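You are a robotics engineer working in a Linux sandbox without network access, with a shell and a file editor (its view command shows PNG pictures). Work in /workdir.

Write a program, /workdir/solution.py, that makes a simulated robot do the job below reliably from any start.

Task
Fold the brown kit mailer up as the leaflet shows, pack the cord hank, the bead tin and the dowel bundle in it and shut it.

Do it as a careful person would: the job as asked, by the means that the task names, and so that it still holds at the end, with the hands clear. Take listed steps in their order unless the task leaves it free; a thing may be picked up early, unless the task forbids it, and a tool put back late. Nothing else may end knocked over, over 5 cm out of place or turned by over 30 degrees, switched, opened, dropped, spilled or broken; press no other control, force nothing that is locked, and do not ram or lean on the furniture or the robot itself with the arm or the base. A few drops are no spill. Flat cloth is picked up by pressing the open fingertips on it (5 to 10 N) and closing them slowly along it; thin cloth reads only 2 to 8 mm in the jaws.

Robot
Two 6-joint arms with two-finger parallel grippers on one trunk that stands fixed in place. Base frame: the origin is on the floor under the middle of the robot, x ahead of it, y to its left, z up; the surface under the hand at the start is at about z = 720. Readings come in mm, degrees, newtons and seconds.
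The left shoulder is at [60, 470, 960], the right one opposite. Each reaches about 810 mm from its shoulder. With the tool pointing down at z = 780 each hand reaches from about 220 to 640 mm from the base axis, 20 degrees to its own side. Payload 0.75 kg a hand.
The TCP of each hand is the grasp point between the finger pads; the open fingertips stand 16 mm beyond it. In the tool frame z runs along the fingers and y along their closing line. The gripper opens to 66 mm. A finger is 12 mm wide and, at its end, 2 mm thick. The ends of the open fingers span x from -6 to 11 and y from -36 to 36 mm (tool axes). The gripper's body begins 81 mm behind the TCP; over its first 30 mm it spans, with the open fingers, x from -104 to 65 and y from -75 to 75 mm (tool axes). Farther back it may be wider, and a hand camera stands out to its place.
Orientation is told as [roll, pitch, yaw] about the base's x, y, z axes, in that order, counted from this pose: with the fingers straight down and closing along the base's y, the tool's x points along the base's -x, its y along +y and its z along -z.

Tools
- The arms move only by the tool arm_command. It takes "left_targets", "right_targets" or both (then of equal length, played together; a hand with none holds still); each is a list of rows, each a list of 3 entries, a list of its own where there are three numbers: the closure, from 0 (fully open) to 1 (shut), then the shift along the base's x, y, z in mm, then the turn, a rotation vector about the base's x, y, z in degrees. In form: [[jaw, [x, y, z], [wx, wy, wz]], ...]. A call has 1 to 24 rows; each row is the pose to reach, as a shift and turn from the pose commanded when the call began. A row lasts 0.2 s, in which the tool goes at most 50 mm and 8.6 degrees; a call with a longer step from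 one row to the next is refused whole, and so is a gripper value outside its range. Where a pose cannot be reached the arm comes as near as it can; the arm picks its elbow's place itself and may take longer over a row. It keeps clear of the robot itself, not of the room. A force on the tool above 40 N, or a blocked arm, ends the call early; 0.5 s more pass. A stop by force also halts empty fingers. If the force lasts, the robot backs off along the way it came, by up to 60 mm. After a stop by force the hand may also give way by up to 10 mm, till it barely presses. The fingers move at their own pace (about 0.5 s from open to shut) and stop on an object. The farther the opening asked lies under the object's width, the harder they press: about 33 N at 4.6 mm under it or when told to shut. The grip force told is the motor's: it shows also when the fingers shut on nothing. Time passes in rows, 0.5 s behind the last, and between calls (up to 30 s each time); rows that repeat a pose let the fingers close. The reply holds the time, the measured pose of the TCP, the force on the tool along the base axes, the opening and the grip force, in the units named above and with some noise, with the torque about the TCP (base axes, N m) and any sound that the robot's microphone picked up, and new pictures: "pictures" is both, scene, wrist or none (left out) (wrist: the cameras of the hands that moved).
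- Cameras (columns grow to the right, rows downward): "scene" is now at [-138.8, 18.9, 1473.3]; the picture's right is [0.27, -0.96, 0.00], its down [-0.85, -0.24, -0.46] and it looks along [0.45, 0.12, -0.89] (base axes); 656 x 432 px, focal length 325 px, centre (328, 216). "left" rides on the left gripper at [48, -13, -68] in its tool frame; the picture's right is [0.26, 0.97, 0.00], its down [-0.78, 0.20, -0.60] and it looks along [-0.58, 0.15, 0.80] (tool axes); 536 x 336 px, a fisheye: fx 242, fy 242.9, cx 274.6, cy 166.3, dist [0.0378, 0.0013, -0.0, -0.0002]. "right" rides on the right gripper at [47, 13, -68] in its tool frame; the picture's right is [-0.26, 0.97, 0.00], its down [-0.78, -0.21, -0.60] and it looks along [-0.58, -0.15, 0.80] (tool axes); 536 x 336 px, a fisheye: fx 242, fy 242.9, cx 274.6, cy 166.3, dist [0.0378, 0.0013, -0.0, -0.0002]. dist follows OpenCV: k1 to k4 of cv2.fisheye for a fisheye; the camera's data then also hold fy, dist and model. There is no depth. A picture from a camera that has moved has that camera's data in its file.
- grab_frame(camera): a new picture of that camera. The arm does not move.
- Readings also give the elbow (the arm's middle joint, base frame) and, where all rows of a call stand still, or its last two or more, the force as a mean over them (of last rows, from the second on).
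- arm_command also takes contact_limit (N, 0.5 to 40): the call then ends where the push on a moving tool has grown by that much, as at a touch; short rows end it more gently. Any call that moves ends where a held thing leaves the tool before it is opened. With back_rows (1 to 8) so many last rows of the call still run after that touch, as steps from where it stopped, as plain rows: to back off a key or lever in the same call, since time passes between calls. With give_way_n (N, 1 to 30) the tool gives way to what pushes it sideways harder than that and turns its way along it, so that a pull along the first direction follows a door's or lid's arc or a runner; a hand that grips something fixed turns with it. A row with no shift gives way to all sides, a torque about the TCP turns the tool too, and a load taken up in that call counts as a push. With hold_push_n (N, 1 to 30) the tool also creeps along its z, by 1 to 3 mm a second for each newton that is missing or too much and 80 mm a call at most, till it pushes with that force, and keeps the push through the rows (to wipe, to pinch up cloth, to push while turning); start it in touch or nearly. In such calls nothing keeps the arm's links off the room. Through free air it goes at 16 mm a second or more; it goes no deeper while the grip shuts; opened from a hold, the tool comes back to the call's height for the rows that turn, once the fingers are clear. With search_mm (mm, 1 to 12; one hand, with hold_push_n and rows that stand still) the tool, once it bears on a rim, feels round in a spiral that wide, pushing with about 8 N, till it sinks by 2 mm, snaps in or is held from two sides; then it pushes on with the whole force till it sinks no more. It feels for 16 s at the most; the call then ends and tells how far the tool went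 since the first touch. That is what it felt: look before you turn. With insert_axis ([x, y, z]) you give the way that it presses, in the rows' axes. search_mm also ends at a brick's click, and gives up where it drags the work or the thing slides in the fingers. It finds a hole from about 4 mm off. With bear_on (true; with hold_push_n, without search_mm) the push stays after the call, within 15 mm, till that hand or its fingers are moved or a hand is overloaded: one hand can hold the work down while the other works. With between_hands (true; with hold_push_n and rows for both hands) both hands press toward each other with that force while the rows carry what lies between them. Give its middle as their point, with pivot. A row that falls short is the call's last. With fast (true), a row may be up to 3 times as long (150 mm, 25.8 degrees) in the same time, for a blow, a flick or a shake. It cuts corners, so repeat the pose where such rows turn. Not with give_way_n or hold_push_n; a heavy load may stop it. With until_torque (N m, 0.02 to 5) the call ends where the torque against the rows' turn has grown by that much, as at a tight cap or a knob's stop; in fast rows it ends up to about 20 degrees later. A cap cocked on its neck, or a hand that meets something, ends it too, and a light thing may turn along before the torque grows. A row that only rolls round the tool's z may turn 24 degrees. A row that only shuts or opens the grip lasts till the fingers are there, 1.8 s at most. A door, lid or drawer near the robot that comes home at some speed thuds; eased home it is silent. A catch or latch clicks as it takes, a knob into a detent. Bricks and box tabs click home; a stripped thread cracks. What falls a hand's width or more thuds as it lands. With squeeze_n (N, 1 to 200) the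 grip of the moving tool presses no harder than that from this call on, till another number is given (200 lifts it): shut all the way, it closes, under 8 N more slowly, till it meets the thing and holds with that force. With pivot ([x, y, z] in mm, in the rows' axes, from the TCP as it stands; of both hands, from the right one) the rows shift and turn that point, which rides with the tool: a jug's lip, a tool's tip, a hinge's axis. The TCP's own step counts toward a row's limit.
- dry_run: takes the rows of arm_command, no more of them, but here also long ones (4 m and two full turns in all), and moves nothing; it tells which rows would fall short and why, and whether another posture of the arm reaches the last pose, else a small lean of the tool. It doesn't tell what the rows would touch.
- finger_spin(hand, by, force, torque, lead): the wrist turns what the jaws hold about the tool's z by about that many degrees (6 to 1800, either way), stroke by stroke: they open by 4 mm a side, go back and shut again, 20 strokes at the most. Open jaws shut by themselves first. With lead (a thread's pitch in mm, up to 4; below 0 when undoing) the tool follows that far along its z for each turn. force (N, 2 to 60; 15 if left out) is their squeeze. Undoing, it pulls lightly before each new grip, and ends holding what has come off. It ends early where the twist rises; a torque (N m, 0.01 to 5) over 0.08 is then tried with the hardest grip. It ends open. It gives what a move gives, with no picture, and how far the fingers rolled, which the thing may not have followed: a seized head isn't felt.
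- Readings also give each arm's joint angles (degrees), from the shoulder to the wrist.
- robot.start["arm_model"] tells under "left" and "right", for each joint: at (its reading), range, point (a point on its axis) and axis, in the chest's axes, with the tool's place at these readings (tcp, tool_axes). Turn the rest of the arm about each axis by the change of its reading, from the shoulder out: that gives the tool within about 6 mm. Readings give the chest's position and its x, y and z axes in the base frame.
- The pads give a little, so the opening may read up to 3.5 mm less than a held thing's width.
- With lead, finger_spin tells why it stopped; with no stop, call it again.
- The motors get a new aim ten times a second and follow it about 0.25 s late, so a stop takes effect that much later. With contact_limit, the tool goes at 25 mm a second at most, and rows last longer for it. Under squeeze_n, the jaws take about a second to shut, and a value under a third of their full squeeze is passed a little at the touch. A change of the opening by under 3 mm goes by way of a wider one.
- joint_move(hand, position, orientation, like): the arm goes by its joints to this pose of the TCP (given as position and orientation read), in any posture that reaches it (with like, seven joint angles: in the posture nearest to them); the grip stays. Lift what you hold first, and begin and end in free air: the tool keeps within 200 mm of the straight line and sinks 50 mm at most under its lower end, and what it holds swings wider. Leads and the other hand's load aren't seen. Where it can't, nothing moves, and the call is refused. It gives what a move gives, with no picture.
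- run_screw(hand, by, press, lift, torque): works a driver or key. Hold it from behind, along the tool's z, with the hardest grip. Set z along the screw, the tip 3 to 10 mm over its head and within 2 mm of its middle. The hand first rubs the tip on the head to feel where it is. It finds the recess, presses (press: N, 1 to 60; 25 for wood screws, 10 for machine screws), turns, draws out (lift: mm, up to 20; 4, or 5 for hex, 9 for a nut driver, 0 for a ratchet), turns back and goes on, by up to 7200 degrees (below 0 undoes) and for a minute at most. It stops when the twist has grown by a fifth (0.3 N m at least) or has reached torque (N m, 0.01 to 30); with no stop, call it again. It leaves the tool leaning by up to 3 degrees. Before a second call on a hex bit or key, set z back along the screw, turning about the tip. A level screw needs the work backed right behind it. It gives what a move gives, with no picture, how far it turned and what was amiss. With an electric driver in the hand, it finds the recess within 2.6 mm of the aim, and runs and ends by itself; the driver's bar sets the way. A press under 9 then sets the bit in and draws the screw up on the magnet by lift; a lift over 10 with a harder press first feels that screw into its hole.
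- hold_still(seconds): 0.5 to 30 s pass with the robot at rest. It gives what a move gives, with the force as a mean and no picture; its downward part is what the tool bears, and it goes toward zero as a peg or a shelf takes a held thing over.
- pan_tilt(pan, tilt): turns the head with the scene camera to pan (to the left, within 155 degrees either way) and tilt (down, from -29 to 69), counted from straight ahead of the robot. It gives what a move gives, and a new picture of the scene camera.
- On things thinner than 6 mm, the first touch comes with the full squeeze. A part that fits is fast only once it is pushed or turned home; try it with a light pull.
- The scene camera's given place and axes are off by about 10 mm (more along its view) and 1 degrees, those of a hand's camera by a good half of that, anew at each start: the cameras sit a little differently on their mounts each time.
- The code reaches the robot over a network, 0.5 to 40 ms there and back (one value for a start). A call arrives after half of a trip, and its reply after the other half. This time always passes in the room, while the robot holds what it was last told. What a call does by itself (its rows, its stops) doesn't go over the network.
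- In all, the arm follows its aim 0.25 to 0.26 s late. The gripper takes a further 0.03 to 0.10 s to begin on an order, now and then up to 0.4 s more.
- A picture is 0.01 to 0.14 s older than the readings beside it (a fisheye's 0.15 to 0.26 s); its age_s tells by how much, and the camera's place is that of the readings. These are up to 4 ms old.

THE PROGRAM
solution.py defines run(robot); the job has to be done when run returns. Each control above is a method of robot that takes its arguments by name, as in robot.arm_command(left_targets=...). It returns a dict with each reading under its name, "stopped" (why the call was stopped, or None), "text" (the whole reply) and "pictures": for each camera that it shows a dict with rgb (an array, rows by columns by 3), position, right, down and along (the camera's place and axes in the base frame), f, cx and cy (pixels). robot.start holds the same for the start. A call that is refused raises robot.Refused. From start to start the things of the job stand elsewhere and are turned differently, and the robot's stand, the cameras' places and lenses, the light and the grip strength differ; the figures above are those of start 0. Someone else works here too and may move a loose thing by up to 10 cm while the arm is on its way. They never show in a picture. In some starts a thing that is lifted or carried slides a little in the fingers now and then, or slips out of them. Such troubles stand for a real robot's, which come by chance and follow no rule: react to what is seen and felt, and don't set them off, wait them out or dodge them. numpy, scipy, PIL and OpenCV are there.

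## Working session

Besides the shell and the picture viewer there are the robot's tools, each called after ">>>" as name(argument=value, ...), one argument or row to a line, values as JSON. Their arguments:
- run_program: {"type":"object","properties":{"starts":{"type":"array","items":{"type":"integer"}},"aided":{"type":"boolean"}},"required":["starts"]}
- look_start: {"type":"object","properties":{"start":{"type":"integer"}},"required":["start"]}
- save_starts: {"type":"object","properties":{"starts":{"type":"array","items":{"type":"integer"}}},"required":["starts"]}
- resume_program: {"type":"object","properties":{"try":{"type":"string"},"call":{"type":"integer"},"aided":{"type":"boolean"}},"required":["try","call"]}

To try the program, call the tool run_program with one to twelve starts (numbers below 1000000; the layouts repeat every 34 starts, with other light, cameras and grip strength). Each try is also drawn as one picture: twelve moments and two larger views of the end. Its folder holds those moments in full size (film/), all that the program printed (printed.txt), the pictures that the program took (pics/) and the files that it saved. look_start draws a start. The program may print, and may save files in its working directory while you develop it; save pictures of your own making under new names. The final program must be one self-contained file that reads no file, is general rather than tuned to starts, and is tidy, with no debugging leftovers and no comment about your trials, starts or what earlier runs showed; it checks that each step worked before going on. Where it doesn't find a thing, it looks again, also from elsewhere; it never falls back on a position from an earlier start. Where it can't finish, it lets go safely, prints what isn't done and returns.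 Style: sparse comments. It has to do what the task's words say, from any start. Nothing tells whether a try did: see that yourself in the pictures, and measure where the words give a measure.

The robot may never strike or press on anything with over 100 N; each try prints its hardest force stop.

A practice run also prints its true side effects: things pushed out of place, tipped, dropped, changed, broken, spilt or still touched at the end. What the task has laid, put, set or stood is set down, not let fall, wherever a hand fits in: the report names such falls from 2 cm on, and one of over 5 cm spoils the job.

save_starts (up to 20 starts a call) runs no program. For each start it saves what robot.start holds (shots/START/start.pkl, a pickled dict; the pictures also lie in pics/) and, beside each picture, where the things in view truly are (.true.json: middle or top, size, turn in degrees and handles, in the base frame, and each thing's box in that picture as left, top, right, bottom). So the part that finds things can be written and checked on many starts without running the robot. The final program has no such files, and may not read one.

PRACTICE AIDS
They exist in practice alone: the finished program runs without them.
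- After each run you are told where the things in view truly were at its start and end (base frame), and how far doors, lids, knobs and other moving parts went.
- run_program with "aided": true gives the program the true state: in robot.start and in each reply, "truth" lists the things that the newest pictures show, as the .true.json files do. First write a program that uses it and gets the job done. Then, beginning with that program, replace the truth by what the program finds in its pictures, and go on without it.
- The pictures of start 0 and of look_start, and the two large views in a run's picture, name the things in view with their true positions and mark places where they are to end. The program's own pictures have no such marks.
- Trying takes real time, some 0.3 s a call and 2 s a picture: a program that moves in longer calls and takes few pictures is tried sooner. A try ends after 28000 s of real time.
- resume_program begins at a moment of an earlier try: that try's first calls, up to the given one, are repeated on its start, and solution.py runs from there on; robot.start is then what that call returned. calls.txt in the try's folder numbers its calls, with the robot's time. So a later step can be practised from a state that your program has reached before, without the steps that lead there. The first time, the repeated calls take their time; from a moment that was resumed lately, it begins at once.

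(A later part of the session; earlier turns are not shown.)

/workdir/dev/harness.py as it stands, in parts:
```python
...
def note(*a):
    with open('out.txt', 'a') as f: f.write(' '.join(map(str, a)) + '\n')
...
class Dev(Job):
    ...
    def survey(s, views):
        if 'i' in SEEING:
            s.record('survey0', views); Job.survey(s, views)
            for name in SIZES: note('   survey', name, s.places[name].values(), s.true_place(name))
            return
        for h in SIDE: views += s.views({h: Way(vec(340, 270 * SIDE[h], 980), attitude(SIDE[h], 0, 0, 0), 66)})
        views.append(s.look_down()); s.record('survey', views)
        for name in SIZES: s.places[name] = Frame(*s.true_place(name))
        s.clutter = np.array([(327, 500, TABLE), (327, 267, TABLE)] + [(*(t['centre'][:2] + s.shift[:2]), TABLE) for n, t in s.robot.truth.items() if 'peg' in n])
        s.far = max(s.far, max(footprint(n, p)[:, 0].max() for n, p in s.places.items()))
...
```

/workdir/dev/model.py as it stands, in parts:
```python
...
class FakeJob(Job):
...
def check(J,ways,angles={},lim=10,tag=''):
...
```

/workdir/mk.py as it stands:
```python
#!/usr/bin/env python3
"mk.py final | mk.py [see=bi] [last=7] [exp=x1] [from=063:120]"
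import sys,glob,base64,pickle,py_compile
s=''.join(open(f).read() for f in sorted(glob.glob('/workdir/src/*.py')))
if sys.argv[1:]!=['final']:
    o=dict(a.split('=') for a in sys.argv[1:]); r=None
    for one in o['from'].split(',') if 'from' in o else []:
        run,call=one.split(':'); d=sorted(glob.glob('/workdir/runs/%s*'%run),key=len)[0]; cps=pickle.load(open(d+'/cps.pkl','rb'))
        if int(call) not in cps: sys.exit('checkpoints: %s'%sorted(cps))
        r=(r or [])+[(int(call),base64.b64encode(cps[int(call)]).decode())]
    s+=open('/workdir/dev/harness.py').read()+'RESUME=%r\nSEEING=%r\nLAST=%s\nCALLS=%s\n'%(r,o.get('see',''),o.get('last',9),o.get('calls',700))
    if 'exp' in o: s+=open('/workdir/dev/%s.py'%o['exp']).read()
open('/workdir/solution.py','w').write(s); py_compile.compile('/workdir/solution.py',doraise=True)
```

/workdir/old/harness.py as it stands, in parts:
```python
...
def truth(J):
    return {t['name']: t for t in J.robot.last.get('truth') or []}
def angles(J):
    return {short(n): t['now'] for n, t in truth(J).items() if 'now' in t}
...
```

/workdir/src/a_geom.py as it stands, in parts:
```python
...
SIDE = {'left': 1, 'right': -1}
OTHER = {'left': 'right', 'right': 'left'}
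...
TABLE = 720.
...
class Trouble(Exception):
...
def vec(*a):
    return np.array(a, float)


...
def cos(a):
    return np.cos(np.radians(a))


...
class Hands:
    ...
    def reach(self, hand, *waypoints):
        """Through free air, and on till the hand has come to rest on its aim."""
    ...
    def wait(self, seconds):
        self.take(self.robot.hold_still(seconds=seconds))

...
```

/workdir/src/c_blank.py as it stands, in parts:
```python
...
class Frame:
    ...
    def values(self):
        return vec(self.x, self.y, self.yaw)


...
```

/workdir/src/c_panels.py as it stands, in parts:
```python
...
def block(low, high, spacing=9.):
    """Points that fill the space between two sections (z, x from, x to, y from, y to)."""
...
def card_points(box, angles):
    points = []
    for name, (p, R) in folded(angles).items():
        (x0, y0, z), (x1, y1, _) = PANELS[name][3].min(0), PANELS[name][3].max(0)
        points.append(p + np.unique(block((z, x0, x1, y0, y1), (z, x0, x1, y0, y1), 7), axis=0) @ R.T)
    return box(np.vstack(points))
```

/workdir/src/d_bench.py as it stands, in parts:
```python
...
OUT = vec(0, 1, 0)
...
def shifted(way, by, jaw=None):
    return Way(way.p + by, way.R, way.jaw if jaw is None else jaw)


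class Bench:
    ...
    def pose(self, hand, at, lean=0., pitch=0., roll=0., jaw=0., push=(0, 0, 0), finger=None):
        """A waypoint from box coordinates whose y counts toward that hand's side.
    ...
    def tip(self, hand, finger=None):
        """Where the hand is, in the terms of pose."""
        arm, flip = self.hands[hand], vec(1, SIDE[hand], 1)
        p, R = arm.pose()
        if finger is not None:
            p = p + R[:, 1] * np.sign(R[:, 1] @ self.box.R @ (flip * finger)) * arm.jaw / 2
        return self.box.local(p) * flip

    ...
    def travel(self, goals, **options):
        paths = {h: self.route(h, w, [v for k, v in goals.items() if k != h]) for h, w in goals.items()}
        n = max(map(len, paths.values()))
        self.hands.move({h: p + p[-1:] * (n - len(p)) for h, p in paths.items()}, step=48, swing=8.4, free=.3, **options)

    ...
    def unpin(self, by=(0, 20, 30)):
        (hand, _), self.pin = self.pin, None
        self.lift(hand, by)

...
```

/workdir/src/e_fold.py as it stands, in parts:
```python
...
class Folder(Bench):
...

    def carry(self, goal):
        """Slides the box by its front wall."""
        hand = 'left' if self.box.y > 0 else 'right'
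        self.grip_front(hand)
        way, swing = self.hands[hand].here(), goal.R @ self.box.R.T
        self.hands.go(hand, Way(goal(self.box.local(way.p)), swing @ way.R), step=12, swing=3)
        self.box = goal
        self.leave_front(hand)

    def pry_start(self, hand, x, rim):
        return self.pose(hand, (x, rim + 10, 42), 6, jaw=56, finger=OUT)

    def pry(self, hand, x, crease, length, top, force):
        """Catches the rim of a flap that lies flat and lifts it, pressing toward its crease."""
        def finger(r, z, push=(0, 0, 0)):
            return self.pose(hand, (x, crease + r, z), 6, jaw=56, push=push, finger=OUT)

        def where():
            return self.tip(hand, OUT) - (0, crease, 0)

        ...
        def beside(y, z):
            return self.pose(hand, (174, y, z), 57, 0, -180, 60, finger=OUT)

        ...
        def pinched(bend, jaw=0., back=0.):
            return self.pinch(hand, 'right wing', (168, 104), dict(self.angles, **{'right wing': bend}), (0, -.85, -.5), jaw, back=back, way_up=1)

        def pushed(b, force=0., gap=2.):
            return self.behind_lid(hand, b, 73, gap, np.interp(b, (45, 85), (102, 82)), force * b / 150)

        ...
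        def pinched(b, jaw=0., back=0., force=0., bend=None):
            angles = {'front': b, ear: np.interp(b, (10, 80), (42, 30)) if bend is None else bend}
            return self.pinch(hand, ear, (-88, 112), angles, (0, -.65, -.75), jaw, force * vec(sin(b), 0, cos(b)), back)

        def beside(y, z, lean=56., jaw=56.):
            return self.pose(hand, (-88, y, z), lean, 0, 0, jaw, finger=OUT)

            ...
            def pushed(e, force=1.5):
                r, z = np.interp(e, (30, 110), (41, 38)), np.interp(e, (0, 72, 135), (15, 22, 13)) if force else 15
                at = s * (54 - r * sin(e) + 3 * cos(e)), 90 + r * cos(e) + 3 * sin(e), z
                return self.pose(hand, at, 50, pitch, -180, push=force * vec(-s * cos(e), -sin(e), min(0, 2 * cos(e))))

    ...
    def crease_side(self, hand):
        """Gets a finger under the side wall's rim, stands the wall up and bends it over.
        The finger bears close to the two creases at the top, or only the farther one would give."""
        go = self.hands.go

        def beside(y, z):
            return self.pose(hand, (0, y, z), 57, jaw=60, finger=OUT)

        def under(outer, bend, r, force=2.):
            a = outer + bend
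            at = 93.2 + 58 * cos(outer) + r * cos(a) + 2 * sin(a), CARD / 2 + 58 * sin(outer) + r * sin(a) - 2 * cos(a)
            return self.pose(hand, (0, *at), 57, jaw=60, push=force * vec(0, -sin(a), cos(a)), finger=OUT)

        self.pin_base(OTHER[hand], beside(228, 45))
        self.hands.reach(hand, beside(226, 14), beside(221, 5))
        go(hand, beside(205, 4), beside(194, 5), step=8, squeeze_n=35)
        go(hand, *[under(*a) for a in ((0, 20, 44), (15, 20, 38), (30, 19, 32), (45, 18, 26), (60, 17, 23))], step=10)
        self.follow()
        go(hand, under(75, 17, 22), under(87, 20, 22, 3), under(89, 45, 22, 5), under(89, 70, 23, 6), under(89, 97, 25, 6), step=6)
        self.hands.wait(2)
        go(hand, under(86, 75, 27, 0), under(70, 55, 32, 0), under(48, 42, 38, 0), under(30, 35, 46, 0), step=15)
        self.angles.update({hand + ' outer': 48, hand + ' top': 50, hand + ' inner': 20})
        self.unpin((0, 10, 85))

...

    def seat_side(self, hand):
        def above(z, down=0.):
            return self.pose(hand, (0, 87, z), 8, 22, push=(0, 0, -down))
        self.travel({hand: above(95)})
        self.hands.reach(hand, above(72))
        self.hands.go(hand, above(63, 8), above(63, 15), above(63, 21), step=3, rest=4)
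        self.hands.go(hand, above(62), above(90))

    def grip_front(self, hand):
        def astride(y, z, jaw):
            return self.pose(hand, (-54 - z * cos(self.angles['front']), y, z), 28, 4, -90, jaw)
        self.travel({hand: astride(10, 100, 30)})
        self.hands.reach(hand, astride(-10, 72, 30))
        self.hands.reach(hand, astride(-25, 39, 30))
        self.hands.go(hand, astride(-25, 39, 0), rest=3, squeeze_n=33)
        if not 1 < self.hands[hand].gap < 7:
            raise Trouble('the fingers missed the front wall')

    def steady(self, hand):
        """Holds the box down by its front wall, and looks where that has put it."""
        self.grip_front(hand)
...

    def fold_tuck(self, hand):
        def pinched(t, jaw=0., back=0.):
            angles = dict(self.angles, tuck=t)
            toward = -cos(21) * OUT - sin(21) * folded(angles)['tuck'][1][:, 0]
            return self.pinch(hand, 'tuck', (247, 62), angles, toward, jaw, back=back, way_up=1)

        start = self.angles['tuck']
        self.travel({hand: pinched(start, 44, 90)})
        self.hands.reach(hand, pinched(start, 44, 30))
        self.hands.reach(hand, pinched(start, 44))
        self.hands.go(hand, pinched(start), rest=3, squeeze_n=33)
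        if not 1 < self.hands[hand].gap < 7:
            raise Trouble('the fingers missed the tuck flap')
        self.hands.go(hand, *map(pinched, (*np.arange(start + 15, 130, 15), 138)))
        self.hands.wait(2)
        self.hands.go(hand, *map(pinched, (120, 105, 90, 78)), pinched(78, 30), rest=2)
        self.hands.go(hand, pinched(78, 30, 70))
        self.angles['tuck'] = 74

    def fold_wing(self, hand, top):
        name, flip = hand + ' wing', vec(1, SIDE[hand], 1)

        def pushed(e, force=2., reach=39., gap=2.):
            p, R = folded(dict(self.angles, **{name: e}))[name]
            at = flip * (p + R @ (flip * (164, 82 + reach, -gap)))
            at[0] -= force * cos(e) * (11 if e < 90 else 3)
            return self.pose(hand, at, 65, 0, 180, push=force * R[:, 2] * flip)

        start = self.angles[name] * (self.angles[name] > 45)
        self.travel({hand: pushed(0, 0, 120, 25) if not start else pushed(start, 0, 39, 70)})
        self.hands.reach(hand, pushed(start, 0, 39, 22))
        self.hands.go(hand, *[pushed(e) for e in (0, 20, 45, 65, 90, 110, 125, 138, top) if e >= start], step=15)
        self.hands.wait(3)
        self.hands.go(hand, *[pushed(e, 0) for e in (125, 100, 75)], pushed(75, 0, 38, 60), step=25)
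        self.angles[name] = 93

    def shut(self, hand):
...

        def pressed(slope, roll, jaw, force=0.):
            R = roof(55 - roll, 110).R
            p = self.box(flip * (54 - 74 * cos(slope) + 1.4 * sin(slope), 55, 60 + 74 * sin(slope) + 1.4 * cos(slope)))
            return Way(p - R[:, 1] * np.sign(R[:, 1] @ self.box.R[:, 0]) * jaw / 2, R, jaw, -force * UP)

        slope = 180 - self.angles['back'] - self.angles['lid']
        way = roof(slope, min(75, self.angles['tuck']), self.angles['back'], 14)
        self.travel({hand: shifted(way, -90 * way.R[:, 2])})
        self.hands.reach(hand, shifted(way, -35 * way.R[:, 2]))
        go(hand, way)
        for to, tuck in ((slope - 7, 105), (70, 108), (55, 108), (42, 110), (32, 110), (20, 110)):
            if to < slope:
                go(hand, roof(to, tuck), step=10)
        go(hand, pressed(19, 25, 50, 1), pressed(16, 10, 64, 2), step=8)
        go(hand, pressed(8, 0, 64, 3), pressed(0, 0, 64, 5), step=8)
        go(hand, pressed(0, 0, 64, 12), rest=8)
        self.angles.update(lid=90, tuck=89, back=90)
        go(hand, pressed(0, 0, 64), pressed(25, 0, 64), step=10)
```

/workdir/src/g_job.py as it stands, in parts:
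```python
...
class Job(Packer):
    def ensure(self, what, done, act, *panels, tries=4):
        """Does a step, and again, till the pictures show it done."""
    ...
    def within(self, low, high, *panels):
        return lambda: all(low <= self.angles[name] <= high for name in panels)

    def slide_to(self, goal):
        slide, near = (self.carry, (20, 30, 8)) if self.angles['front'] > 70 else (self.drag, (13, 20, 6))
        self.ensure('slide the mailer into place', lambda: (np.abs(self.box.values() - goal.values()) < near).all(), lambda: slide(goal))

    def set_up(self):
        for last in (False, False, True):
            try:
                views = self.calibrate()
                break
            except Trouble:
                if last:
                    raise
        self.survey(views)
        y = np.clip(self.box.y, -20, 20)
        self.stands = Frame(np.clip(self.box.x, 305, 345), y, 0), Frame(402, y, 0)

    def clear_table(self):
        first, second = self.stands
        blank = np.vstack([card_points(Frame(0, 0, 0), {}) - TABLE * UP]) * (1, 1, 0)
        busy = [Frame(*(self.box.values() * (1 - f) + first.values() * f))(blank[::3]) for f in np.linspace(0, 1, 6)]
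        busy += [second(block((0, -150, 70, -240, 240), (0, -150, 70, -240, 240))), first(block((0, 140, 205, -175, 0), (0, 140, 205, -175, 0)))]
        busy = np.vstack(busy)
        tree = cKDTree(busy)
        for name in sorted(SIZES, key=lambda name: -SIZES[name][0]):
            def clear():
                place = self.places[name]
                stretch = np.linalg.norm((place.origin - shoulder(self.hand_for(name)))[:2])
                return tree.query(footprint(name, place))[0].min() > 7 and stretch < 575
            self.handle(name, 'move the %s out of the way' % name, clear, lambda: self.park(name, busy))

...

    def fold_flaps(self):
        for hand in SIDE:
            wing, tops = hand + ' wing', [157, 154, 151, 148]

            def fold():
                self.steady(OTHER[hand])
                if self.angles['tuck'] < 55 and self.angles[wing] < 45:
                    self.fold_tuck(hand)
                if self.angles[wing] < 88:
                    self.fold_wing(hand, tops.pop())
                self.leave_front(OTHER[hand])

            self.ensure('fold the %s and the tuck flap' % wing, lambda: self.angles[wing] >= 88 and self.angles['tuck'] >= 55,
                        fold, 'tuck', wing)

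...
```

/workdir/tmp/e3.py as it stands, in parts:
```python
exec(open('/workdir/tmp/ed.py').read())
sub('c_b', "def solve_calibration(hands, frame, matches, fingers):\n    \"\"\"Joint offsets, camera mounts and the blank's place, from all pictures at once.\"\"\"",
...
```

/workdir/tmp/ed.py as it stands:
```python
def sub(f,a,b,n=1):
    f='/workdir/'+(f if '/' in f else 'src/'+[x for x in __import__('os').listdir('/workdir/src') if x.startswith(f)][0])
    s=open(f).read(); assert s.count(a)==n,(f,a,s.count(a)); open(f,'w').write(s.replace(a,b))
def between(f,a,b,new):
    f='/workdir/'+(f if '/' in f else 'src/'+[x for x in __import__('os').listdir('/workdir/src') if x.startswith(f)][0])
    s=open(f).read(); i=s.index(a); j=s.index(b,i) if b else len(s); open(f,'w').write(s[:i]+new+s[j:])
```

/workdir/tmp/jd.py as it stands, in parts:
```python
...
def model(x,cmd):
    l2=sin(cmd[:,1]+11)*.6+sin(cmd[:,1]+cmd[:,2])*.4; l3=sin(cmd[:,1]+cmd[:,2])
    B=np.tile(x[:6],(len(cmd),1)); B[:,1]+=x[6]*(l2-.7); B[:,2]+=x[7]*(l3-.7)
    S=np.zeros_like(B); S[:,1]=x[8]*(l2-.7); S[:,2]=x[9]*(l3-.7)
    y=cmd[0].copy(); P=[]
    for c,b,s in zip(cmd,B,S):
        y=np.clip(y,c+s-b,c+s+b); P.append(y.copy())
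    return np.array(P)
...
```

View /workdir/tmp/a.png

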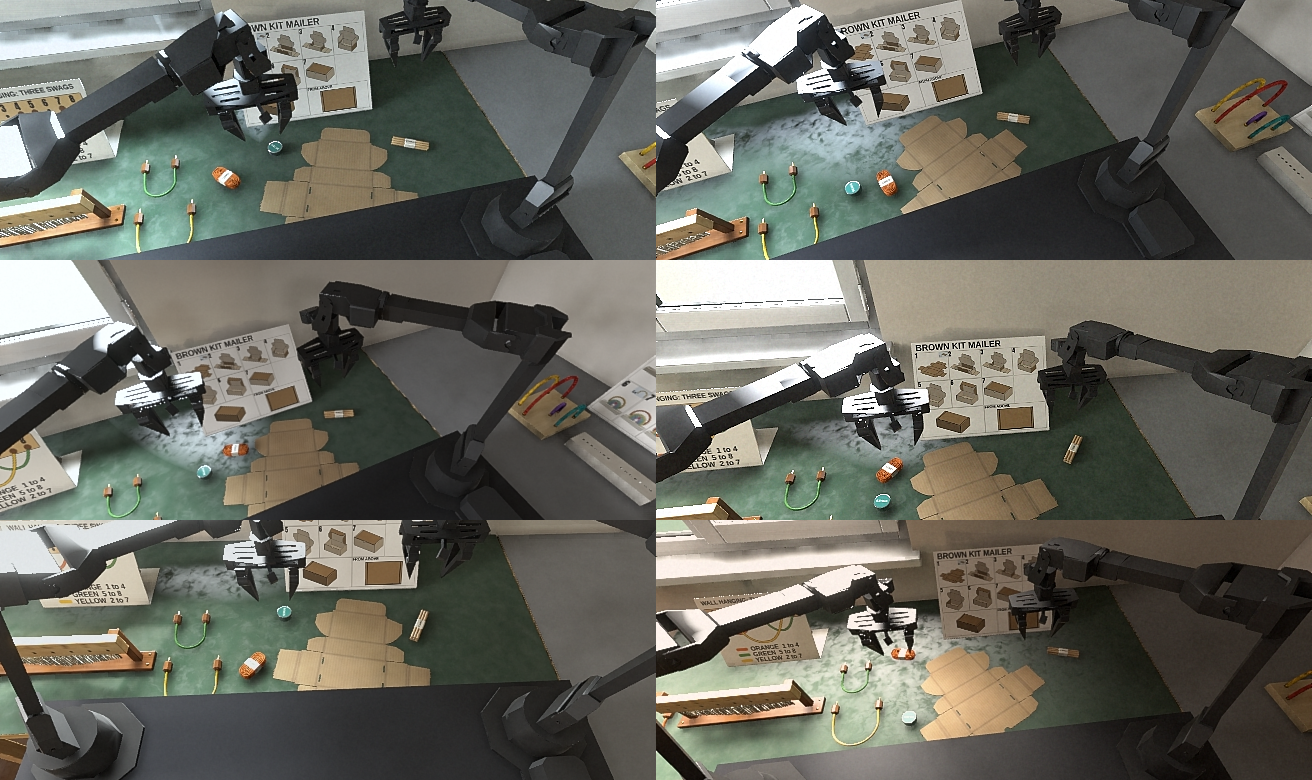

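```bash
cd /workdir; python3 dev/lg.py 076_start11 314 320 'F|B|bt' | cut -c1-170 | grep -v -E 'look_down'; python3 dev/lg.py 076_start11 349 440 'F|B|Lid|Tk|lW|rW' | cut -c1-170 | grep -v -E 'travel|look_down' | sed 's/ 721 / /'
```

```text
314 take:1261 L(61 264 47.1)e(0 2 -0)f(7 -5 -6)g43 box 401 18 721 3/0 bt=(453, 279, 784, -85, 90)
315 travel:692 L(-32 251 168.8)e(-21 297 76)f(6 -6 -3)g43 box 401 18 721 3/0 bt=(360, 269, 905, -103, 96) F=84
316 travel:692 L(-12 -43 92.7)e(-2 3 -0)f(-5 10 2)g43 box 401 18 721 3/0 bt=(389, -25, 829, -104, 96) B=84 F=84
317 put:1270 L(-4 -45 76.6)e(-0 1 -0)f(-6 9 2)g43 box 401 18 721 3/0 bt=(397, -26, 813, -103, 96) B=84 F=84
318 put:1272 L(25 -46 12.2)e(-0 0 -1)f(-7 10 4)g43 box 401 18 721 3/0 bt=(425, -26, 749, -103, 96) B=84 F=84
319 put:1276 L(26 -48 12.9)e(1 -2 0)f(-7 12 3)g51 box 400 11 721 5/0 bt=(429, -27, 745, -116, 90) B=84 F=84
320 put:1277 L(-10 -47 93.1)e(1 -1 0)f(8 -14 -4)g51 box 400 12 721 5/0 bt=(429, -27, 745, -116, 90) B=84 F=84
350 grip_front:1121 R(-62 9 71.6)e(-0 -1 -0)f(-6 -8 3)g30 box 401 11 5/0 B=84 F=84
351 grip_front:1122 R(-58 25 39.2)e(0 -0 0)f(-7 -8 4)g30 box 401 11 5/0 B=84 F=84
352 grip_front:1123 R(-57 26 39.9)e(1 1 1)f(-7 -9 3)g3 box 405 12 722 3/0 B=84 F=84
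353 steady:1130 R(-58 27 38.8)e(0 2 -0)f(4 4 19)g3 box 405 12 722 3/0 B=84 F=84
357 fold_tuck:1146 L(72 89 204.4)e(-1 -1 0)f(-8 3 2)g44 box 405 12 722 3/0 B=84 F=84
358 fold_tuck:1147 L(72 62 192.9)e(-0 -0 -1)f(-8 5 3)g44 box 405 12 722 3/0 B=84 F=84
359 fold_tuck:1148 L(73 61 192.4)e(1 -1 -1)f(-8 3 3)g2 box 405 12 722 3/0 B=84 F=84 Lid=-2 Tk=1
360 fold_tuck:1151 L(41 60 178.8)e(-6 -2 36)f(-2 1 5)g2 box 405 11 3/0 B=84 F=84 Lid=2 Tk=66
361 fold_tuck:1151 L(47 61 147.4)e(-0 -1 4)f(-6 4 11)g2 box 405 11 3/0 B=84 F=84 lW=-12 Tk=137
362 fold_tuck:1152 L(47 61 147.2)e(0 -1 4)f(-6 3 8)g2 R(-63 23 38.7)e(0 1 -0)f(2 3 19)g3 box 405 11 3/0 B=84 F=84 lW=-13 Tk=137
363 fold_tuck:1153 L(40 62 171.2)e(-1 -0 -1)f(1 -1 -8)g30 box 405 11 722 3/0 B=84 F=84 lW=-1 Lid=2 Tk=77
364 fold_tuck:1154 L(19 127 180.6)e(2 -1 1)f(6 -4 -7)g30 box 405 11 722 3/0 B=84 F=84 lW=-1
367 fold_wing:1168 L(88 120 109.2)e(-0 -1 1)f(-7 3 4)g0 box 404 11 722 3/0 B=84 F=84 lW=-1
368 fold_wing:1169 L(55 57 114.4)e(8 6 1)f(-6 4 4)g0 box 404 11 727 3/6 B=91 F=90 lW=14 Lid=4 Tk=76
369 fold_wing:1170 L(55 57 114.4)e(9 6 1)f(-6 5 3)g0 R(-63 23 38.3)e(-0 1 -1)f(1 2 20)g3 box 404 11 727 3/6 B=91 F=90 lW=14 Lid=4 Tk=76
370 fold_wing:1171 L(45 152 112.3)e(1 1 -1)f(8 -3 -8)g0 box 404 12 729 4/8 B=91 F=91 lW=8
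371 leave_front:1135 R(-62 23 39.8)e(1 1 1)f(-0 -1 -6)g27 box 403 11 4/0 B=91 F=91 lW=8
372 leave_front:1136 R(-65 -7 97.4)e(1 2 1)f(6 9 -6)g27 box 400 0 722 3/0 F=91 lW=8 Lid=-3 Tk=58
377 grip_front:1121 R(-50 10 74.5)e(2 -0 2)f(-6 -10 5)g30 box 407 20 4/0 B=91 F=91 Lid=4 rW=-1 Tk=111
378 grip_front:1121 R(-51 11 73.0)e(1 1 1)f(2 3 5)g30 box 407 20 4/0 B=91 F=91 Lid=4 rW=-1 Tk=112
379 grip_front:1122 R(-56 26 37.1)e(-3 1 -2)f(-5 -7 3)g30 box 408 20 5/0 B=91 F=91 lW=8 Lid=-1 Tk=78
380 grip_front:1122 R(-54 26 37.8)e(-1 1 -1)f(-5 -7 1)g30 box 408 20 5/0 B=91 F=91 lW=8 Lid=-1 Tk=77
381 grip_front:1123 R(-53 26 38.3)e(0 1 -1)f(-0 0 0)g2 box 404 17 724 2/3 B=91 F=91 lW=8 Lid=-1 Tk=77
382 steady:1130 R(-54 25 37.8)e(-1 0 -1)f(6 10 19)g2 box 404 17 725 2/4 B=91 F=91 lW=8 Lid=-1 Tk=77
387 fold_wing:1168 L(75 120 111.3)e(-1 -1 -0)f(-8 2 4)g0 box 404 16 725 2/4 B=91 F=91 lW=8 Tk=77
388 fold_wing:1169 L(37 51 112.2)e(1 1 1)f(-7 5 4)g0 box 404 15 2/0 B=91 F=88 lW=165 Lid=-4 Tk=77
389 fold_wing:1170 L(38 50 112.4)e(3 1 1)f(-8 4 3)g0 R(-59 6 37.6)e(-2 -1 -1)f(0 1 19)g2 box 404 15 2/0 B=91 F=87 lW=166 Lid=-4 Tk=77
390 fold_wing:1171 L(33 152 111.8)e(1 1 1)f(8 -3 -8)g0 box 404 15 722 2/0 B=91 F=87 lW=94 Lid=-1 Tk=77
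391 leave_front:1135 R(-57 8 40.8)e(1 1 2)f(2 3 -6)g26 box 404 15 2/0 B=91 F=87 lW=94 Lid=-1 Tk=77
392 leave_front:1136 R(-61 -22 96.5)e(1 1 0)f(7 10 -5)g26 box 404 -6 722 -2/0 B=91 F=87 lW=94 Lid=-3 Tk=55
397 grip_front:1121 L(-57 -9 72.5)e(0 1 1)f(-6 7 3)g30 box 413 -30 -5/0 B=91 F=87 lW=94 Lid=1 Tk=98
398 grip_front:1122 L(-56 -24 38.6)e(0 1 -0)f(-6 7 4)g30 box 416 -36 -6/0 B=91 F=87 lW=94
399 grip_front:1123 L(-54 -27 40.0)e(2 -2 1)f(-5 7 4)g2 box 405 -35 722 -5/0 B=91 F=87 lW=95 Lid=-4
400 steady:1130 L(-54 -26 39.3)e(2 -1 0)f(5 -5 20)g2 box 405 -35 722 -5/0 B=91 F=86 lW=96 Lid=-4
405 fold_wing:1168 R(78 -120 109.5)e(-1 1 -0)f(-8 -4 4)g0 box 405 -35 722 -4/0 B=91 F=86 Lid=-4 rW=-1
406 fold_wing:1169 R(40 -52 113.4)e(2 -2 1)f(-9 -7 4)g0 box 405 -34 722 -4/0 F=86 Lid=-5 rW=165 Tk=77
407 fold_wing:1170 L(-58 0 39.3)e(1 -1 0)f(3 -3 20)g2 R(40 -52 113.5)e(2 -1 1)f(-8 -6 4)g0 box 405 -34 722 -4/0 F=86 Lid=-5 rW=166 Tk=77
408 fold_wing:1171 R(37 -151 112.2)e(1 0 -0)f(7 4 -7)g0 box 405 -34 722 -4/0 B=90 F=86 Lid=-2 rW=94
409 leave_front:1135 L(-57 -1 41.4)e(2 -2 2)f(0 -0 -5)g26 box 405 -34 -4/0 B=90 F=86 Lid=-1 rW=94
410 leave_front:1136 L(-63 29 96.8)e(1 -2 1)f(7 -7 -4)g26 box 405 -34 -4/0 F=86 lW=91 Lid=-1 rW=94 Tk=77
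416 shut:1194 L(53 83 160.0)e(-2 -2 -4)f(15 -5 -4)g66 box 405 -34 -4/0 B=90 lW=91 Lid=-1 rW=94 Tk=77
417 shut:1194 L(56 85 164.2)e(0 -0 1)f(-0 -0 -4)g66 box 405 -34 -4/0 B=90 lW=91 Lid=-1 rW=94 Tk=77
418 shut:1195 L(39 53 155.4)e(-2 -2 2)f(1 -1 3)g66 box 405 -34 -4/0 B=90 F=86 lW=91 Lid=-1 rW=94 Tk=77
419 shut:1198 L(32 54 151.3)e(2 -1 8)f(13 -6 -3)g40 box 405 -34 -4/0 B=90 F=86 lW=91 Lid=7 rW=94 Tk=104
420 shut:1198 L(16 56 143.0)e(5 1 9)f(10 -4 -2)g37 box 398 -33 -3/0 B=91 F=86 lW=91 Lid=8 rW=94 Tk=121
421 shut:1198 L(1 56 132.9)e(7 1 12)f(9 -4 -2)g38 box 396 -33 -2/0 B=91 F=86 lW=91 Lid=17 rW=94 Tk=126
422 shut:1198 L(-14 54 117.0)e(5 -1 12)f(6 -3 0)g38 box 385 -28 -13/0 B=91 F=86 lW=96 Lid=31 rW=94 Tk=132
423 shut:1198 L(-23 53 100.7)e(3 -2 8)f(1 -0 8)g39 box 386 -30 -13/0 B=91 F=86 lW=95 Lid=46 rW=94 Tk=133
424 shut:1198 L(-28 53 82.5)e(2 -2 7)f(1 1 8)g39 box 386 -30 -14/0 B=91 F=86 lW=94 Lid=61 rW=94 Tk=133
425 shut:1199 L(-42 56 83.3)e(6 1 7)f(-1 1 4)g62 box 384 -29 -12/0 B=91 F=84 lW=94 Lid=65 rW=92 Tk=99
426 shut:1200 L(-49 55 65.7)e(3 0 4)f(-5 2 10)g62 box 384 -28 -12/0 B=91 F=84 lW=94 Lid=91 rW=91 Tk=88
427 shut:1201 L(-51 56 64.6)e(1 1 3)f(4 -2 16)g62 box 384 -28 -12/0 B=91 F=84 lW=94 Lid=91 rW=91 Tk=88
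428 shut:1203 L(-43 55 94.0)e(1 0 1)f(1 -1 -6)g62 box 384 -28 -12/0 B=91 F=84 lW=94 Lid=78 rW=91 Tk=97
432 shut:1194 L(-51 86 79.8)e(-1 0 1)f(-5 2 4)g65 box 384 -28 -12/0 B=91 F=84 lW=94 Lid=78 rW=91 Tk=97
433 shut:1195 L(-41 55 65.1)e(1 -0 2)f(-6 4 7)g65 box 384 -30 -12/0 B=91 F=84 lW=94 Lid=78 rW=91 Tk=97
434 shut:1198 L(-33 52 53.5)e(-0 -3 3)f(1 -0 5)g40 box 396 -37 -16/0 B=91 F=84 lW=94 Lid=87 rW=91 Tk=91
435 shut:1199 L(-48 55 75.9)e(0 0 -0)f(-3 -0 2)g64 box 396 -37 -16/0 B=91 F=84 lW=94 Lid=80 rW=91 Tk=96
436 shut:1200 L(-51 53 63.8)e(1 -2 2)f(-6 1 11)g64 box 396 -37 -16/0 B=91 F=84 lW=94 Lid=91 rW=91 Tk=88
437 shut:1201 L(-52 54 62.8)e(0 -1 1)f(1 -2 17)g64 box 396 -37 -16/0 B=91 F=84 lW=94 Lid=91 rW=91 Tk=88
438 shut:1203 L(-44 55 93.2)e(1 -0 1)f(1 -0 -6)g64 box 396 -37 -16/0 B=91 F=84 lW=94 Lid=89 rW=91 Tk=90
```

```bash
cd /workdir; cat > tmp/p.py <<'EOF'
exec(open('/workdir/tmp/ed.py').read())
sub('e', """            return self.pose(hand, (0, y, z), 57, jaw=60, finger=OUT)

        def under""", """            return self.pose(hand, (0, y, z), 48, jaw=60, finger=OUT)

        def under""")
sub('e', "return self.pose(hand, (0, *at), 57, jaw=60, push=", "return self.pose(hand, (0, *at), min(57, 48 + outer / 3), jaw=60, push=")
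sub('e', "go(hand, beside(205, 4), beside(194, 5), step=8, squeeze_n=35)", "go(hand, beside(208, 4), beside(200, 7), step=8, squeeze_n=35)")
sub('e', "((0, 20, 44), (15, 20, 38),", "((3, 20, 45), (15, 20, 38),")
between('e', "    def seat_side(self, hand):", "    def fold_tuck(self, hand):", '''    def seat_side(self, hand):
        def above(z, down=0.):
            return self.pose(hand, (0, 87, z), 8, 22, push=(0, 0, -down))
        self.travel({hand: above(95)})
        self.hands.reach(hand, above(72))
        self.hands.go(hand, above(63, 8), above(63, 15), above(63, 21), step=3, rest=4)
        self.hands.go(hand, above(62), above(90))

    def steady(self, hand, also):
        """Holds the box down by the ridge of a side wall."""
        def above(z, push=(0, 0, 0)):
            return self.pose(hand, (5, 88.5, z), 30, 14, push=push)
        self.travel({hand: above(95), OTHER[hand]: also})
        self.hands.reach(hand, above(69))
        self.hands.go(hand, above(61), above(61, (0, 0, -8)), above(61, (1, -2, -17)), step=3, rest=1)
        self.pin = hand, self.hands[hand].pose()[0]
        if not 55 < self.tip(hand)[2] < 68:
            raise Trouble("the %s hand missed the side wall's ridge" % hand)

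''')
between('e', "    def carry(self, goal):", "    def pry_start(self", '''    def carry(self, goal):
        """Slides the box by its front wall."""
        hand, go = 'left' if self.box.y > 0 else 'right', self.hands.go

        def astride(y, z, jaw, pitch=4.):
            return self.pose(hand, (-54 - z * cos(self.angles['front']) - (pitch - 4) / 2, y, z), 28, pitch, -90, jaw)

        self.travel({hand: astride(10, 100, 30, 16)})
        self.hands.reach(hand, astride(-10, 72, 30, 16))
        self.hands.reach(hand, astride(-20, 48, 30, 14), astride(-25, 39, 30))
        go(hand, astride(-25, 39, 0), rest=3, squeeze_n=33)
        if not 1 < self.hands[hand].gap < 7:
            raise Trouble('the fingers missed the front wall')
        self.box = goal
        go(hand, astride(-25, 39, 0), step=12, swing=3)
        go(hand, astride(-25, 39, 30), rest=2)
        go(hand, astride(-20, 48, 30, 14), astride(10, 100, 30, 16))

''')
sub('e', """        self.travel({hand: pinched(start, 44, 90)})
""", """        self.steady(OTHER[hand], pinched(start, 44, 90))
""")
sub('e', """        self.angles['tuck'] = 74
""", """        self.angles['tuck'] = 74
        self.unpin()
""")
sub('e', "self.travel({hand: pushed(0, 0, 120, 25) if not start else pushed(start, 0, 39, 70)})", "self.steady(OTHER[hand], pushed(0, 0, 120, 25) if not start else pushed(start, 0, 39, 70))")
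sub('e', """        self.angles[name] = 93
""", """        self.angles.update({name: 93, 'back': 90})
        self.unpin()
""")
sub('e', "self.travel({hand: shifted(way, -90 * way.R[:, 2])})", "self.steady(OTHER[hand], shifted(way, -90 * way.R[:, 2]))")
sub('e', """        go(hand, pressed(0, 0, 64, 12), rest=8)
        self.angles.update(lid=90, tuck=89, back=90)
        go(hand, pressed(0, 0, 64), pressed(25, 0, 64), step=10)
""", """        go(hand, pressed(0, 0, 64, 12))
        self.hands.wait(20)
        self.angles.update(lid=90, tuck=89, back=90)
        go(hand, pressed(0, 0, 64), pressed(25, 0, 64), step=10)
        self.unpin()

    def press_lid(self, hand):
        def above(z, down=0.):
            return self.pose(hand, (-30, 10, z), 20, 10, push=(0, 0, -down))
        self.travel({hand: above(125)})
        self.hands.go(hand, above(105), free=.6)
        self.hands.go(hand, above(61, 2), above(61, 12), step=6)
        self.hands.wait(20)
        self.angles.update(lid=90, tuck=89, back=90)
        self.hands.go(hand, above(61), above(100), step=10)
""")
between('g', "    def fold_flaps(self):", "    STEPS = ", '''    def fold_flaps(self):
        self.slide_to(self.stands[1])
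        self.ensure('fold the tuck flap', self.within(55, 100, 'tuck'), lambda: self.fold_tuck('left'), 'tuck', 'back', 'lid')
        for hand in SIDE:
            wing, tops = hand + ' wing', [157, 154, 151, 148]
            self.ensure('fold the ' + wing, self.within(88, 110, wing), lambda: self.fold_wing(hand, tops.pop()), wing, 'back', 'lid')

    def shut_lid(self):
        def close():
            (self.press_lid if self.angles['lid'] > 62 else self.shut)('left' if self.box.yaw < 6 else 'right')
        self.ensure('shut the lid', self.within(85, 97, 'lid'), close, 'lid', 'tuck')

''')
between('g', "        y = np.clip(self.box.y, -20, 20)", "        tree = cKDTree(busy)", '''        y = np.clip(self.box.y, -30, 20)
        self.stands = Frame(np.clip(self.box.x, 305, 345), y, 0), Frame(402, y, 0)

    def clear_table(self):
        first, second = self.stands
        blank = (card_points(Frame(0, 0, 0), {}) * (1, 1, 0))[::3]
        busy = np.vstack([Frame(*(self.box.values() * (1 - f) + first.values() * f))(blank) for f in np.linspace(0, 1, 6)] +
                         [second(block((0, -130, 85, -265, 265), (0, -130, 85, -265, 265))),
                          first(block((0, 140, 205, -250, 0), (0, 140, 205, -250, 0)))])
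''')
sub('dev/harness.py', """        s.clutter = np.array([(327, 500, TABLE), (327, 267, TABLE)] + [(*(t['centre'][:2] + s.shift[:2]), TABLE) for n, t in s.robot.truth.items() if 'peg' in n])""",
"""        p0 = min([np.array(t['centre'][:2]) - ((165, 51) if 'green' in n else (0, 0)) for e in s.robot.log for n, t in e['truth'].items() if 'peg' in n] or [vec(327, 267)], key=lambda p: p[1]) + s.shift[:2]
        s.clutter = np.array([(p0[0] + x, p0[1] + y, TABLE) for x, y in [(a + i, b + j) for a, b in ((0, 0), (0, 136), (165, 51), (165, 135)) for i in (-120, -90, -60, -30, -12, 12, 24) for j in (-9, 9)]])
        note('pegs', p0)""")
EOF
python3 tmp/p.py; python3 dev/dry.py 2>&1 | sed -E 's/roll_over hands 1[2-7];? ?//g; s/put hands 1[2-7];? ?//g' | cut -c1-330
```

```text
0 321 calls 840 s cpu 7: park dowe [ 355 -247    6]>[ 360 -280    0]; park cord [363 245 143]>[360 330   0]; 
1 303 calls 825 s cpu 6: 
2 323 calls 846 s cpu 7: park dowe [ 525 -220   12]>[ 560 -310    0]; park cord [417 266 -65]>[420 280   0]; 
3 311 calls 829 s cpu 6: park dowe [ 378 -204 -136]>[ 380 -280    0]; 
4 322 calls 846 s cpu 7: park cord [635 168  73]>[530 230  90]; park bead [604 278  96]>[560 320   0]; 
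5 302 calls 818 s cpu 6: park dowe [ 461 -281  -86]>[ 460 -280    0]; 
6 324 calls 856 s cpu 7: park dowe [ 495 -322   64]>[ 500 -330    0]; park cord [506 164 173]>[530 230  90]; 
7 321 calls 840 s cpu 7: park dowe [ 448 -257   89]>[ 450 -330    0]; park cord [456 221 -76]>[460 280   0]; 
8 322 calls 843 s cpu 7: park dowe [ 435 -277  140]>[ 440 -310    0]; park bead [410 267  68]>[390 300   0]; 
9 312 calls 835 s cpu 6: park dowe [ 532 -147  -83]>[ 540 -270   45]; 
10 323 calls 847 s cpu 7: park dowe [ 499 -254  -25]>[ 510 -270   45]; park cord [494 154   1]>[490 330   0]; 
11 323 calls 852 s cpu 7: park dowe [ 408 -199  103]>[ 410 -280    0]; park bead [ 443  304 -135]>[440 330   0]; 
12 312 calls 838 s cpu 7: park dowe [ 554 -204  -41]>[ 550 -270   45]; 
13 312 calls 832 s cpu 7: park cord [ 517  220 -129]>[530 230  90]; 
14 324 calls 843 s cpu 8: park dowe [ 479 -205  -31]>[ 480 -280    0]; park cord [ 587  211 -115]>[530 230  90]; park bead [462 215  17]>[460 320   0]; 
15 323 calls 859 s cpu 7: park cord [ 404  172 -134]>[400 280   0]; park bead [480  22  38]>[530 230   0]; 
16 334 calls 872 s cpu 8: park dowe [ 482 -342 -110]>[ 480 -340    0]; park cord [ 479   55 -109]>[530 230  90]; park bead [431 168   2]>[430 280   0]; 
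17 321 calls 836 s cpu 7: park dowe [ 396 -259   68]>[ 400 -290    0]; park bead [332 283 139]>[330 310   0]; 
18 321 calls 840 s cpu 7: park cord [483 176 139]>[530 230  90]; park bead [ 374  189 -100]>[370 280   0]; 
19 311 calls 832 s cpu 6: park dowe [ 344 -212   89]>[ 340 -280    0]; 
20 333 calls 861 s cpu 8: park dowe [ 436 -321  153]>[ 440 -330    0]; park cord [315 170 141]>[290 300  90]; park bead [495  84 176]>[530 230   0]; 
21 321 calls 834 s cpu 7: park dowe [ 330 -298  -32]>[ 330 -320    0]; park cord [464 184   1]>[460 280   0]; 
22 323 calls 852 s cpu 7: park dowe [ 486 -170   23]>[ 540 -250   90]; park cord [516 271 108]>[530 270  90]; 
23 324 calls 860 s cpu 7: park dowe [ 438 -190  140]>[ 440 -280    0]; park bead [ 433  296 -180]>[430 330   0]; 
24 314 calls 837 s cpu 6: park cord [ 490  165 -179]>[480 280   0]; 
25 333 calls 866 s cpu 7: park dowe [ 443 -347 -121]>[ 440 -350    0]; park cord [343 106  11]>[340 280   0]; park bead [357 203   9]>[430 280   0]; 
26 313 calls 844 s cpu 6: park dowe [ 463 -222  103]>[ 460 -280    0]; 
27 312 calls 834 s cpu 6: park dowe [ 530 -124   70]>[ 540 -260   45]; 
28 332 calls 870 s cpu 8: park dowe [ 526 -211 -119]>[ 520 -280    0]; park cord [483 303 -61]>[480 330   0]; park bead [403 270 175]>[390 330   0]; 
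29 333 calls 862 s cpu 7: park dowe [ 370 -285   78]>[ 370 -290    0]; park cord [ 424  289 -149]>[420 320   0]; park bead [ 257  243 -170]>[290 320   0]; 
30 314 calls 851 s cpu 6: park dowe [ 479 -193  166]>[ 510 -270   45]; 
31 325 calls 871 s cpu 7: park dowe [ 538 -269  158]>[ 540 -280   45]; park cord [410 279  98]>[390 330   0]; 
32 320 calls 836 s cpu 7: park cord [ 580  199 -103]>[530 230  90]; park bead [309 169  80]>[310 280   0]; 
33 312 calls 835 s cpu 7: park dowe [ 434 -171  -32]>[ 430 -280    0]; 
```

```bash
cd /workdir; cat > tmp/q5.py <<'EOF'
exec(open('/workdir/dev/model.py').read())
A={'front':84,'back':91}
for h in SIDE: A.update({h+' outer':90,h+' top':90,h+' inner':90,h+' front ear':89,h+' back ear':89})
for y in (-30,20):
    J=FakeJob(Frame(402,y,0))
    for h in SIDE:
        for z in (95,61):
            w=J.pose(h,(5,88.5,z),30,14)
            check(J,{h:w},dict(A,tuck=80),12,'y%d z%d flat wings'%(y,z))
            check(J,{h:w},dict(A,tuck=80,**{'left wing':92,'right wing':92}),12,'      wings in')
            if z==61 and y==20:
                for lid in (20,45,70): check(J,{h:w},dict(A,lid=lid,tuck=100,**{'left wing':90,'right wing':90}),12,'      lid %d'%lid)
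EOF
python3 tmp/q5.py
```

```text
y-30 z95 flat wings |l m12
      wings in |l m12 f+/lwing 7 f-/lwing 6
y-30 z61 flat wings |l m8 f+/louter 2 f+/ltop 0 f+/linner 1 f-/louter 3 f-/ltop 0 f-/linner 1 rail/tuck 10
      wings in |l m8 f+/louter 2 f+/ltop 0 f+/linner 1 f-/louter 3 f-/ltop 0 f-/linner 1 f-/lwing 11 rail/tuck 10
y-30 z95 flat wings |r m11
      wings in |r m11 f+/rwing 6 f-/rwing 7
y-30 z61 flat wings |r m7 f+/router 3 f+/rtop 0 f+/rinner 1 f-/router 2 f-/rtop 0 f-/rinner 1 rail/tuck 10
      wings in |r m7 f+/router 3 f+/rtop 0 f+/rinner 1 f+/rwing 11 f-/router 2 f-/rtop 0 f-/rinner 1 rail/tuck 10
y20 z95 flat wings |l m11
      wings in |l m11 f+/lwing 7 f-/lwing 6
y20 z61 flat wings |l m7 f+/louter 2 f+/ltop 0 f+/linner 1 f-/louter 3 f-/ltop 0 f-/linner 1 rail/tuck 10
      wings in |l m7 f+/louter 2 f+/ltop 0 f+/linner 1 f-/louter 3 f-/ltop 0 f-/linner 1 f-/lwing 11 rail/tuck 10
      lid 20 |l m7 f+/louter 2 f+/ltop 0 f+/linner 1 f+/lwing 9 f-/louter 3 f-/ltop 0 f-/linner 1 f-/lwing 6 r-/lwing 11
      lid 45 |l m7 f+/louter 2 f+/ltop 0 f+/linner 1 f+/lwing 4 f-/louter 3 f-/ltop 0 f-/linner 1 f-/lwing 4 r-/lwing 10
      lid 70 |l m7 f+/lid 11 f+/louter 2 f+/ltop 0 f+/linner 1 f+/lwing 4 f-/lid 8 f-/louter 3 f-/ltop 0 f-/linner 1 f-/lwing 4
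y20 z95 flat wings |r m12
      wings in |r m12 f+/rwing 6 f-/rwing 7
y20 z61 flat wings |r m8 f+/router 3 f+/rtop 0 f+/rinner 1 f-/router 2 f-/rtop 0 f-/rinner 1 rail/tuck 10
      wings in |r m8 f+/router 3 f+/rtop 0 f+/rinner 1 f+/rwing 11 f-/router 2 f-/rtop 0 f-/rinner 1 rail/tuck 10
      lid 20 |r m8 f+/router 3 f+/rtop 0 f+/rinner 1 f+/rwing 6 r+/rwing 11 f-/router 2 f-/rtop 0 f-/rinner 1 f-/rwing 9
      lid 45 |r m8 f+/router 3 f+/rtop 0 f+/rinner 1 f+/rwing 4 r+/rwing 10 f-/router 2 f-/rtop 0 f-/rinner 1 f-/rwing 4
      lid 70 |r m8 f+/lid 8 f+/router 3 f+/rtop 0 f+/rinner 1 f+/rwing 4 f-/lid 11 f-/router 2 f-/rtop 0 f-/rinner 1 f-/rwing 4
```

```bash
cd /workdir; cat > tmp/p.py <<'EOF'
exec(open('/workdir/tmp/ed.py').read())
sub('e', "return self.pose(hand, (5, 88.5, z), 30, 14, push=push)", "return self.pose(hand, (2, 88.5 + max(0, z - 70) / 2, z), 33, 16, push=push)")
EOF
python3 tmp/p.py; sed -i 's/(5,88.5,z),30,14/(2,88.5+max(0,z-70)\/2,z),33,16/' tmp/q5.py; python3 tmp/q5.py | head -4;  python3 dev/dry.py 7 30 | cut -c1-300; ./mk.py calls=540
```

```text
y-30 z95 flat wings |l m7
      wings in |l m7
y-30 z61 flat wings |l m4 f+/louter 2 f+/ltop 0 f+/linner 1 f-/louter 3 f-/ltop 0 f-/linner 0
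      wings in |l m4 f+/louter 2 f+/ltop 0 f+/linner 1 f-/louter 3 f-/ltop 0 f-/linner 0
7 321 calls 840 s cpu 8: park dowe [ 448 -257   89]>[ 450 -330    0]; park cord [456 221 -76]>[460 280   0]; roll_over hands 15; roll_over hands 13; roll_over hands 12; put hands 16
30 314 calls 852 s cpu 7: park dowe [ 479 -193  166]>[ 510 -270   45]; roll_over hands 15; roll_over hands 13; roll_over hands 12; put hands 16
```

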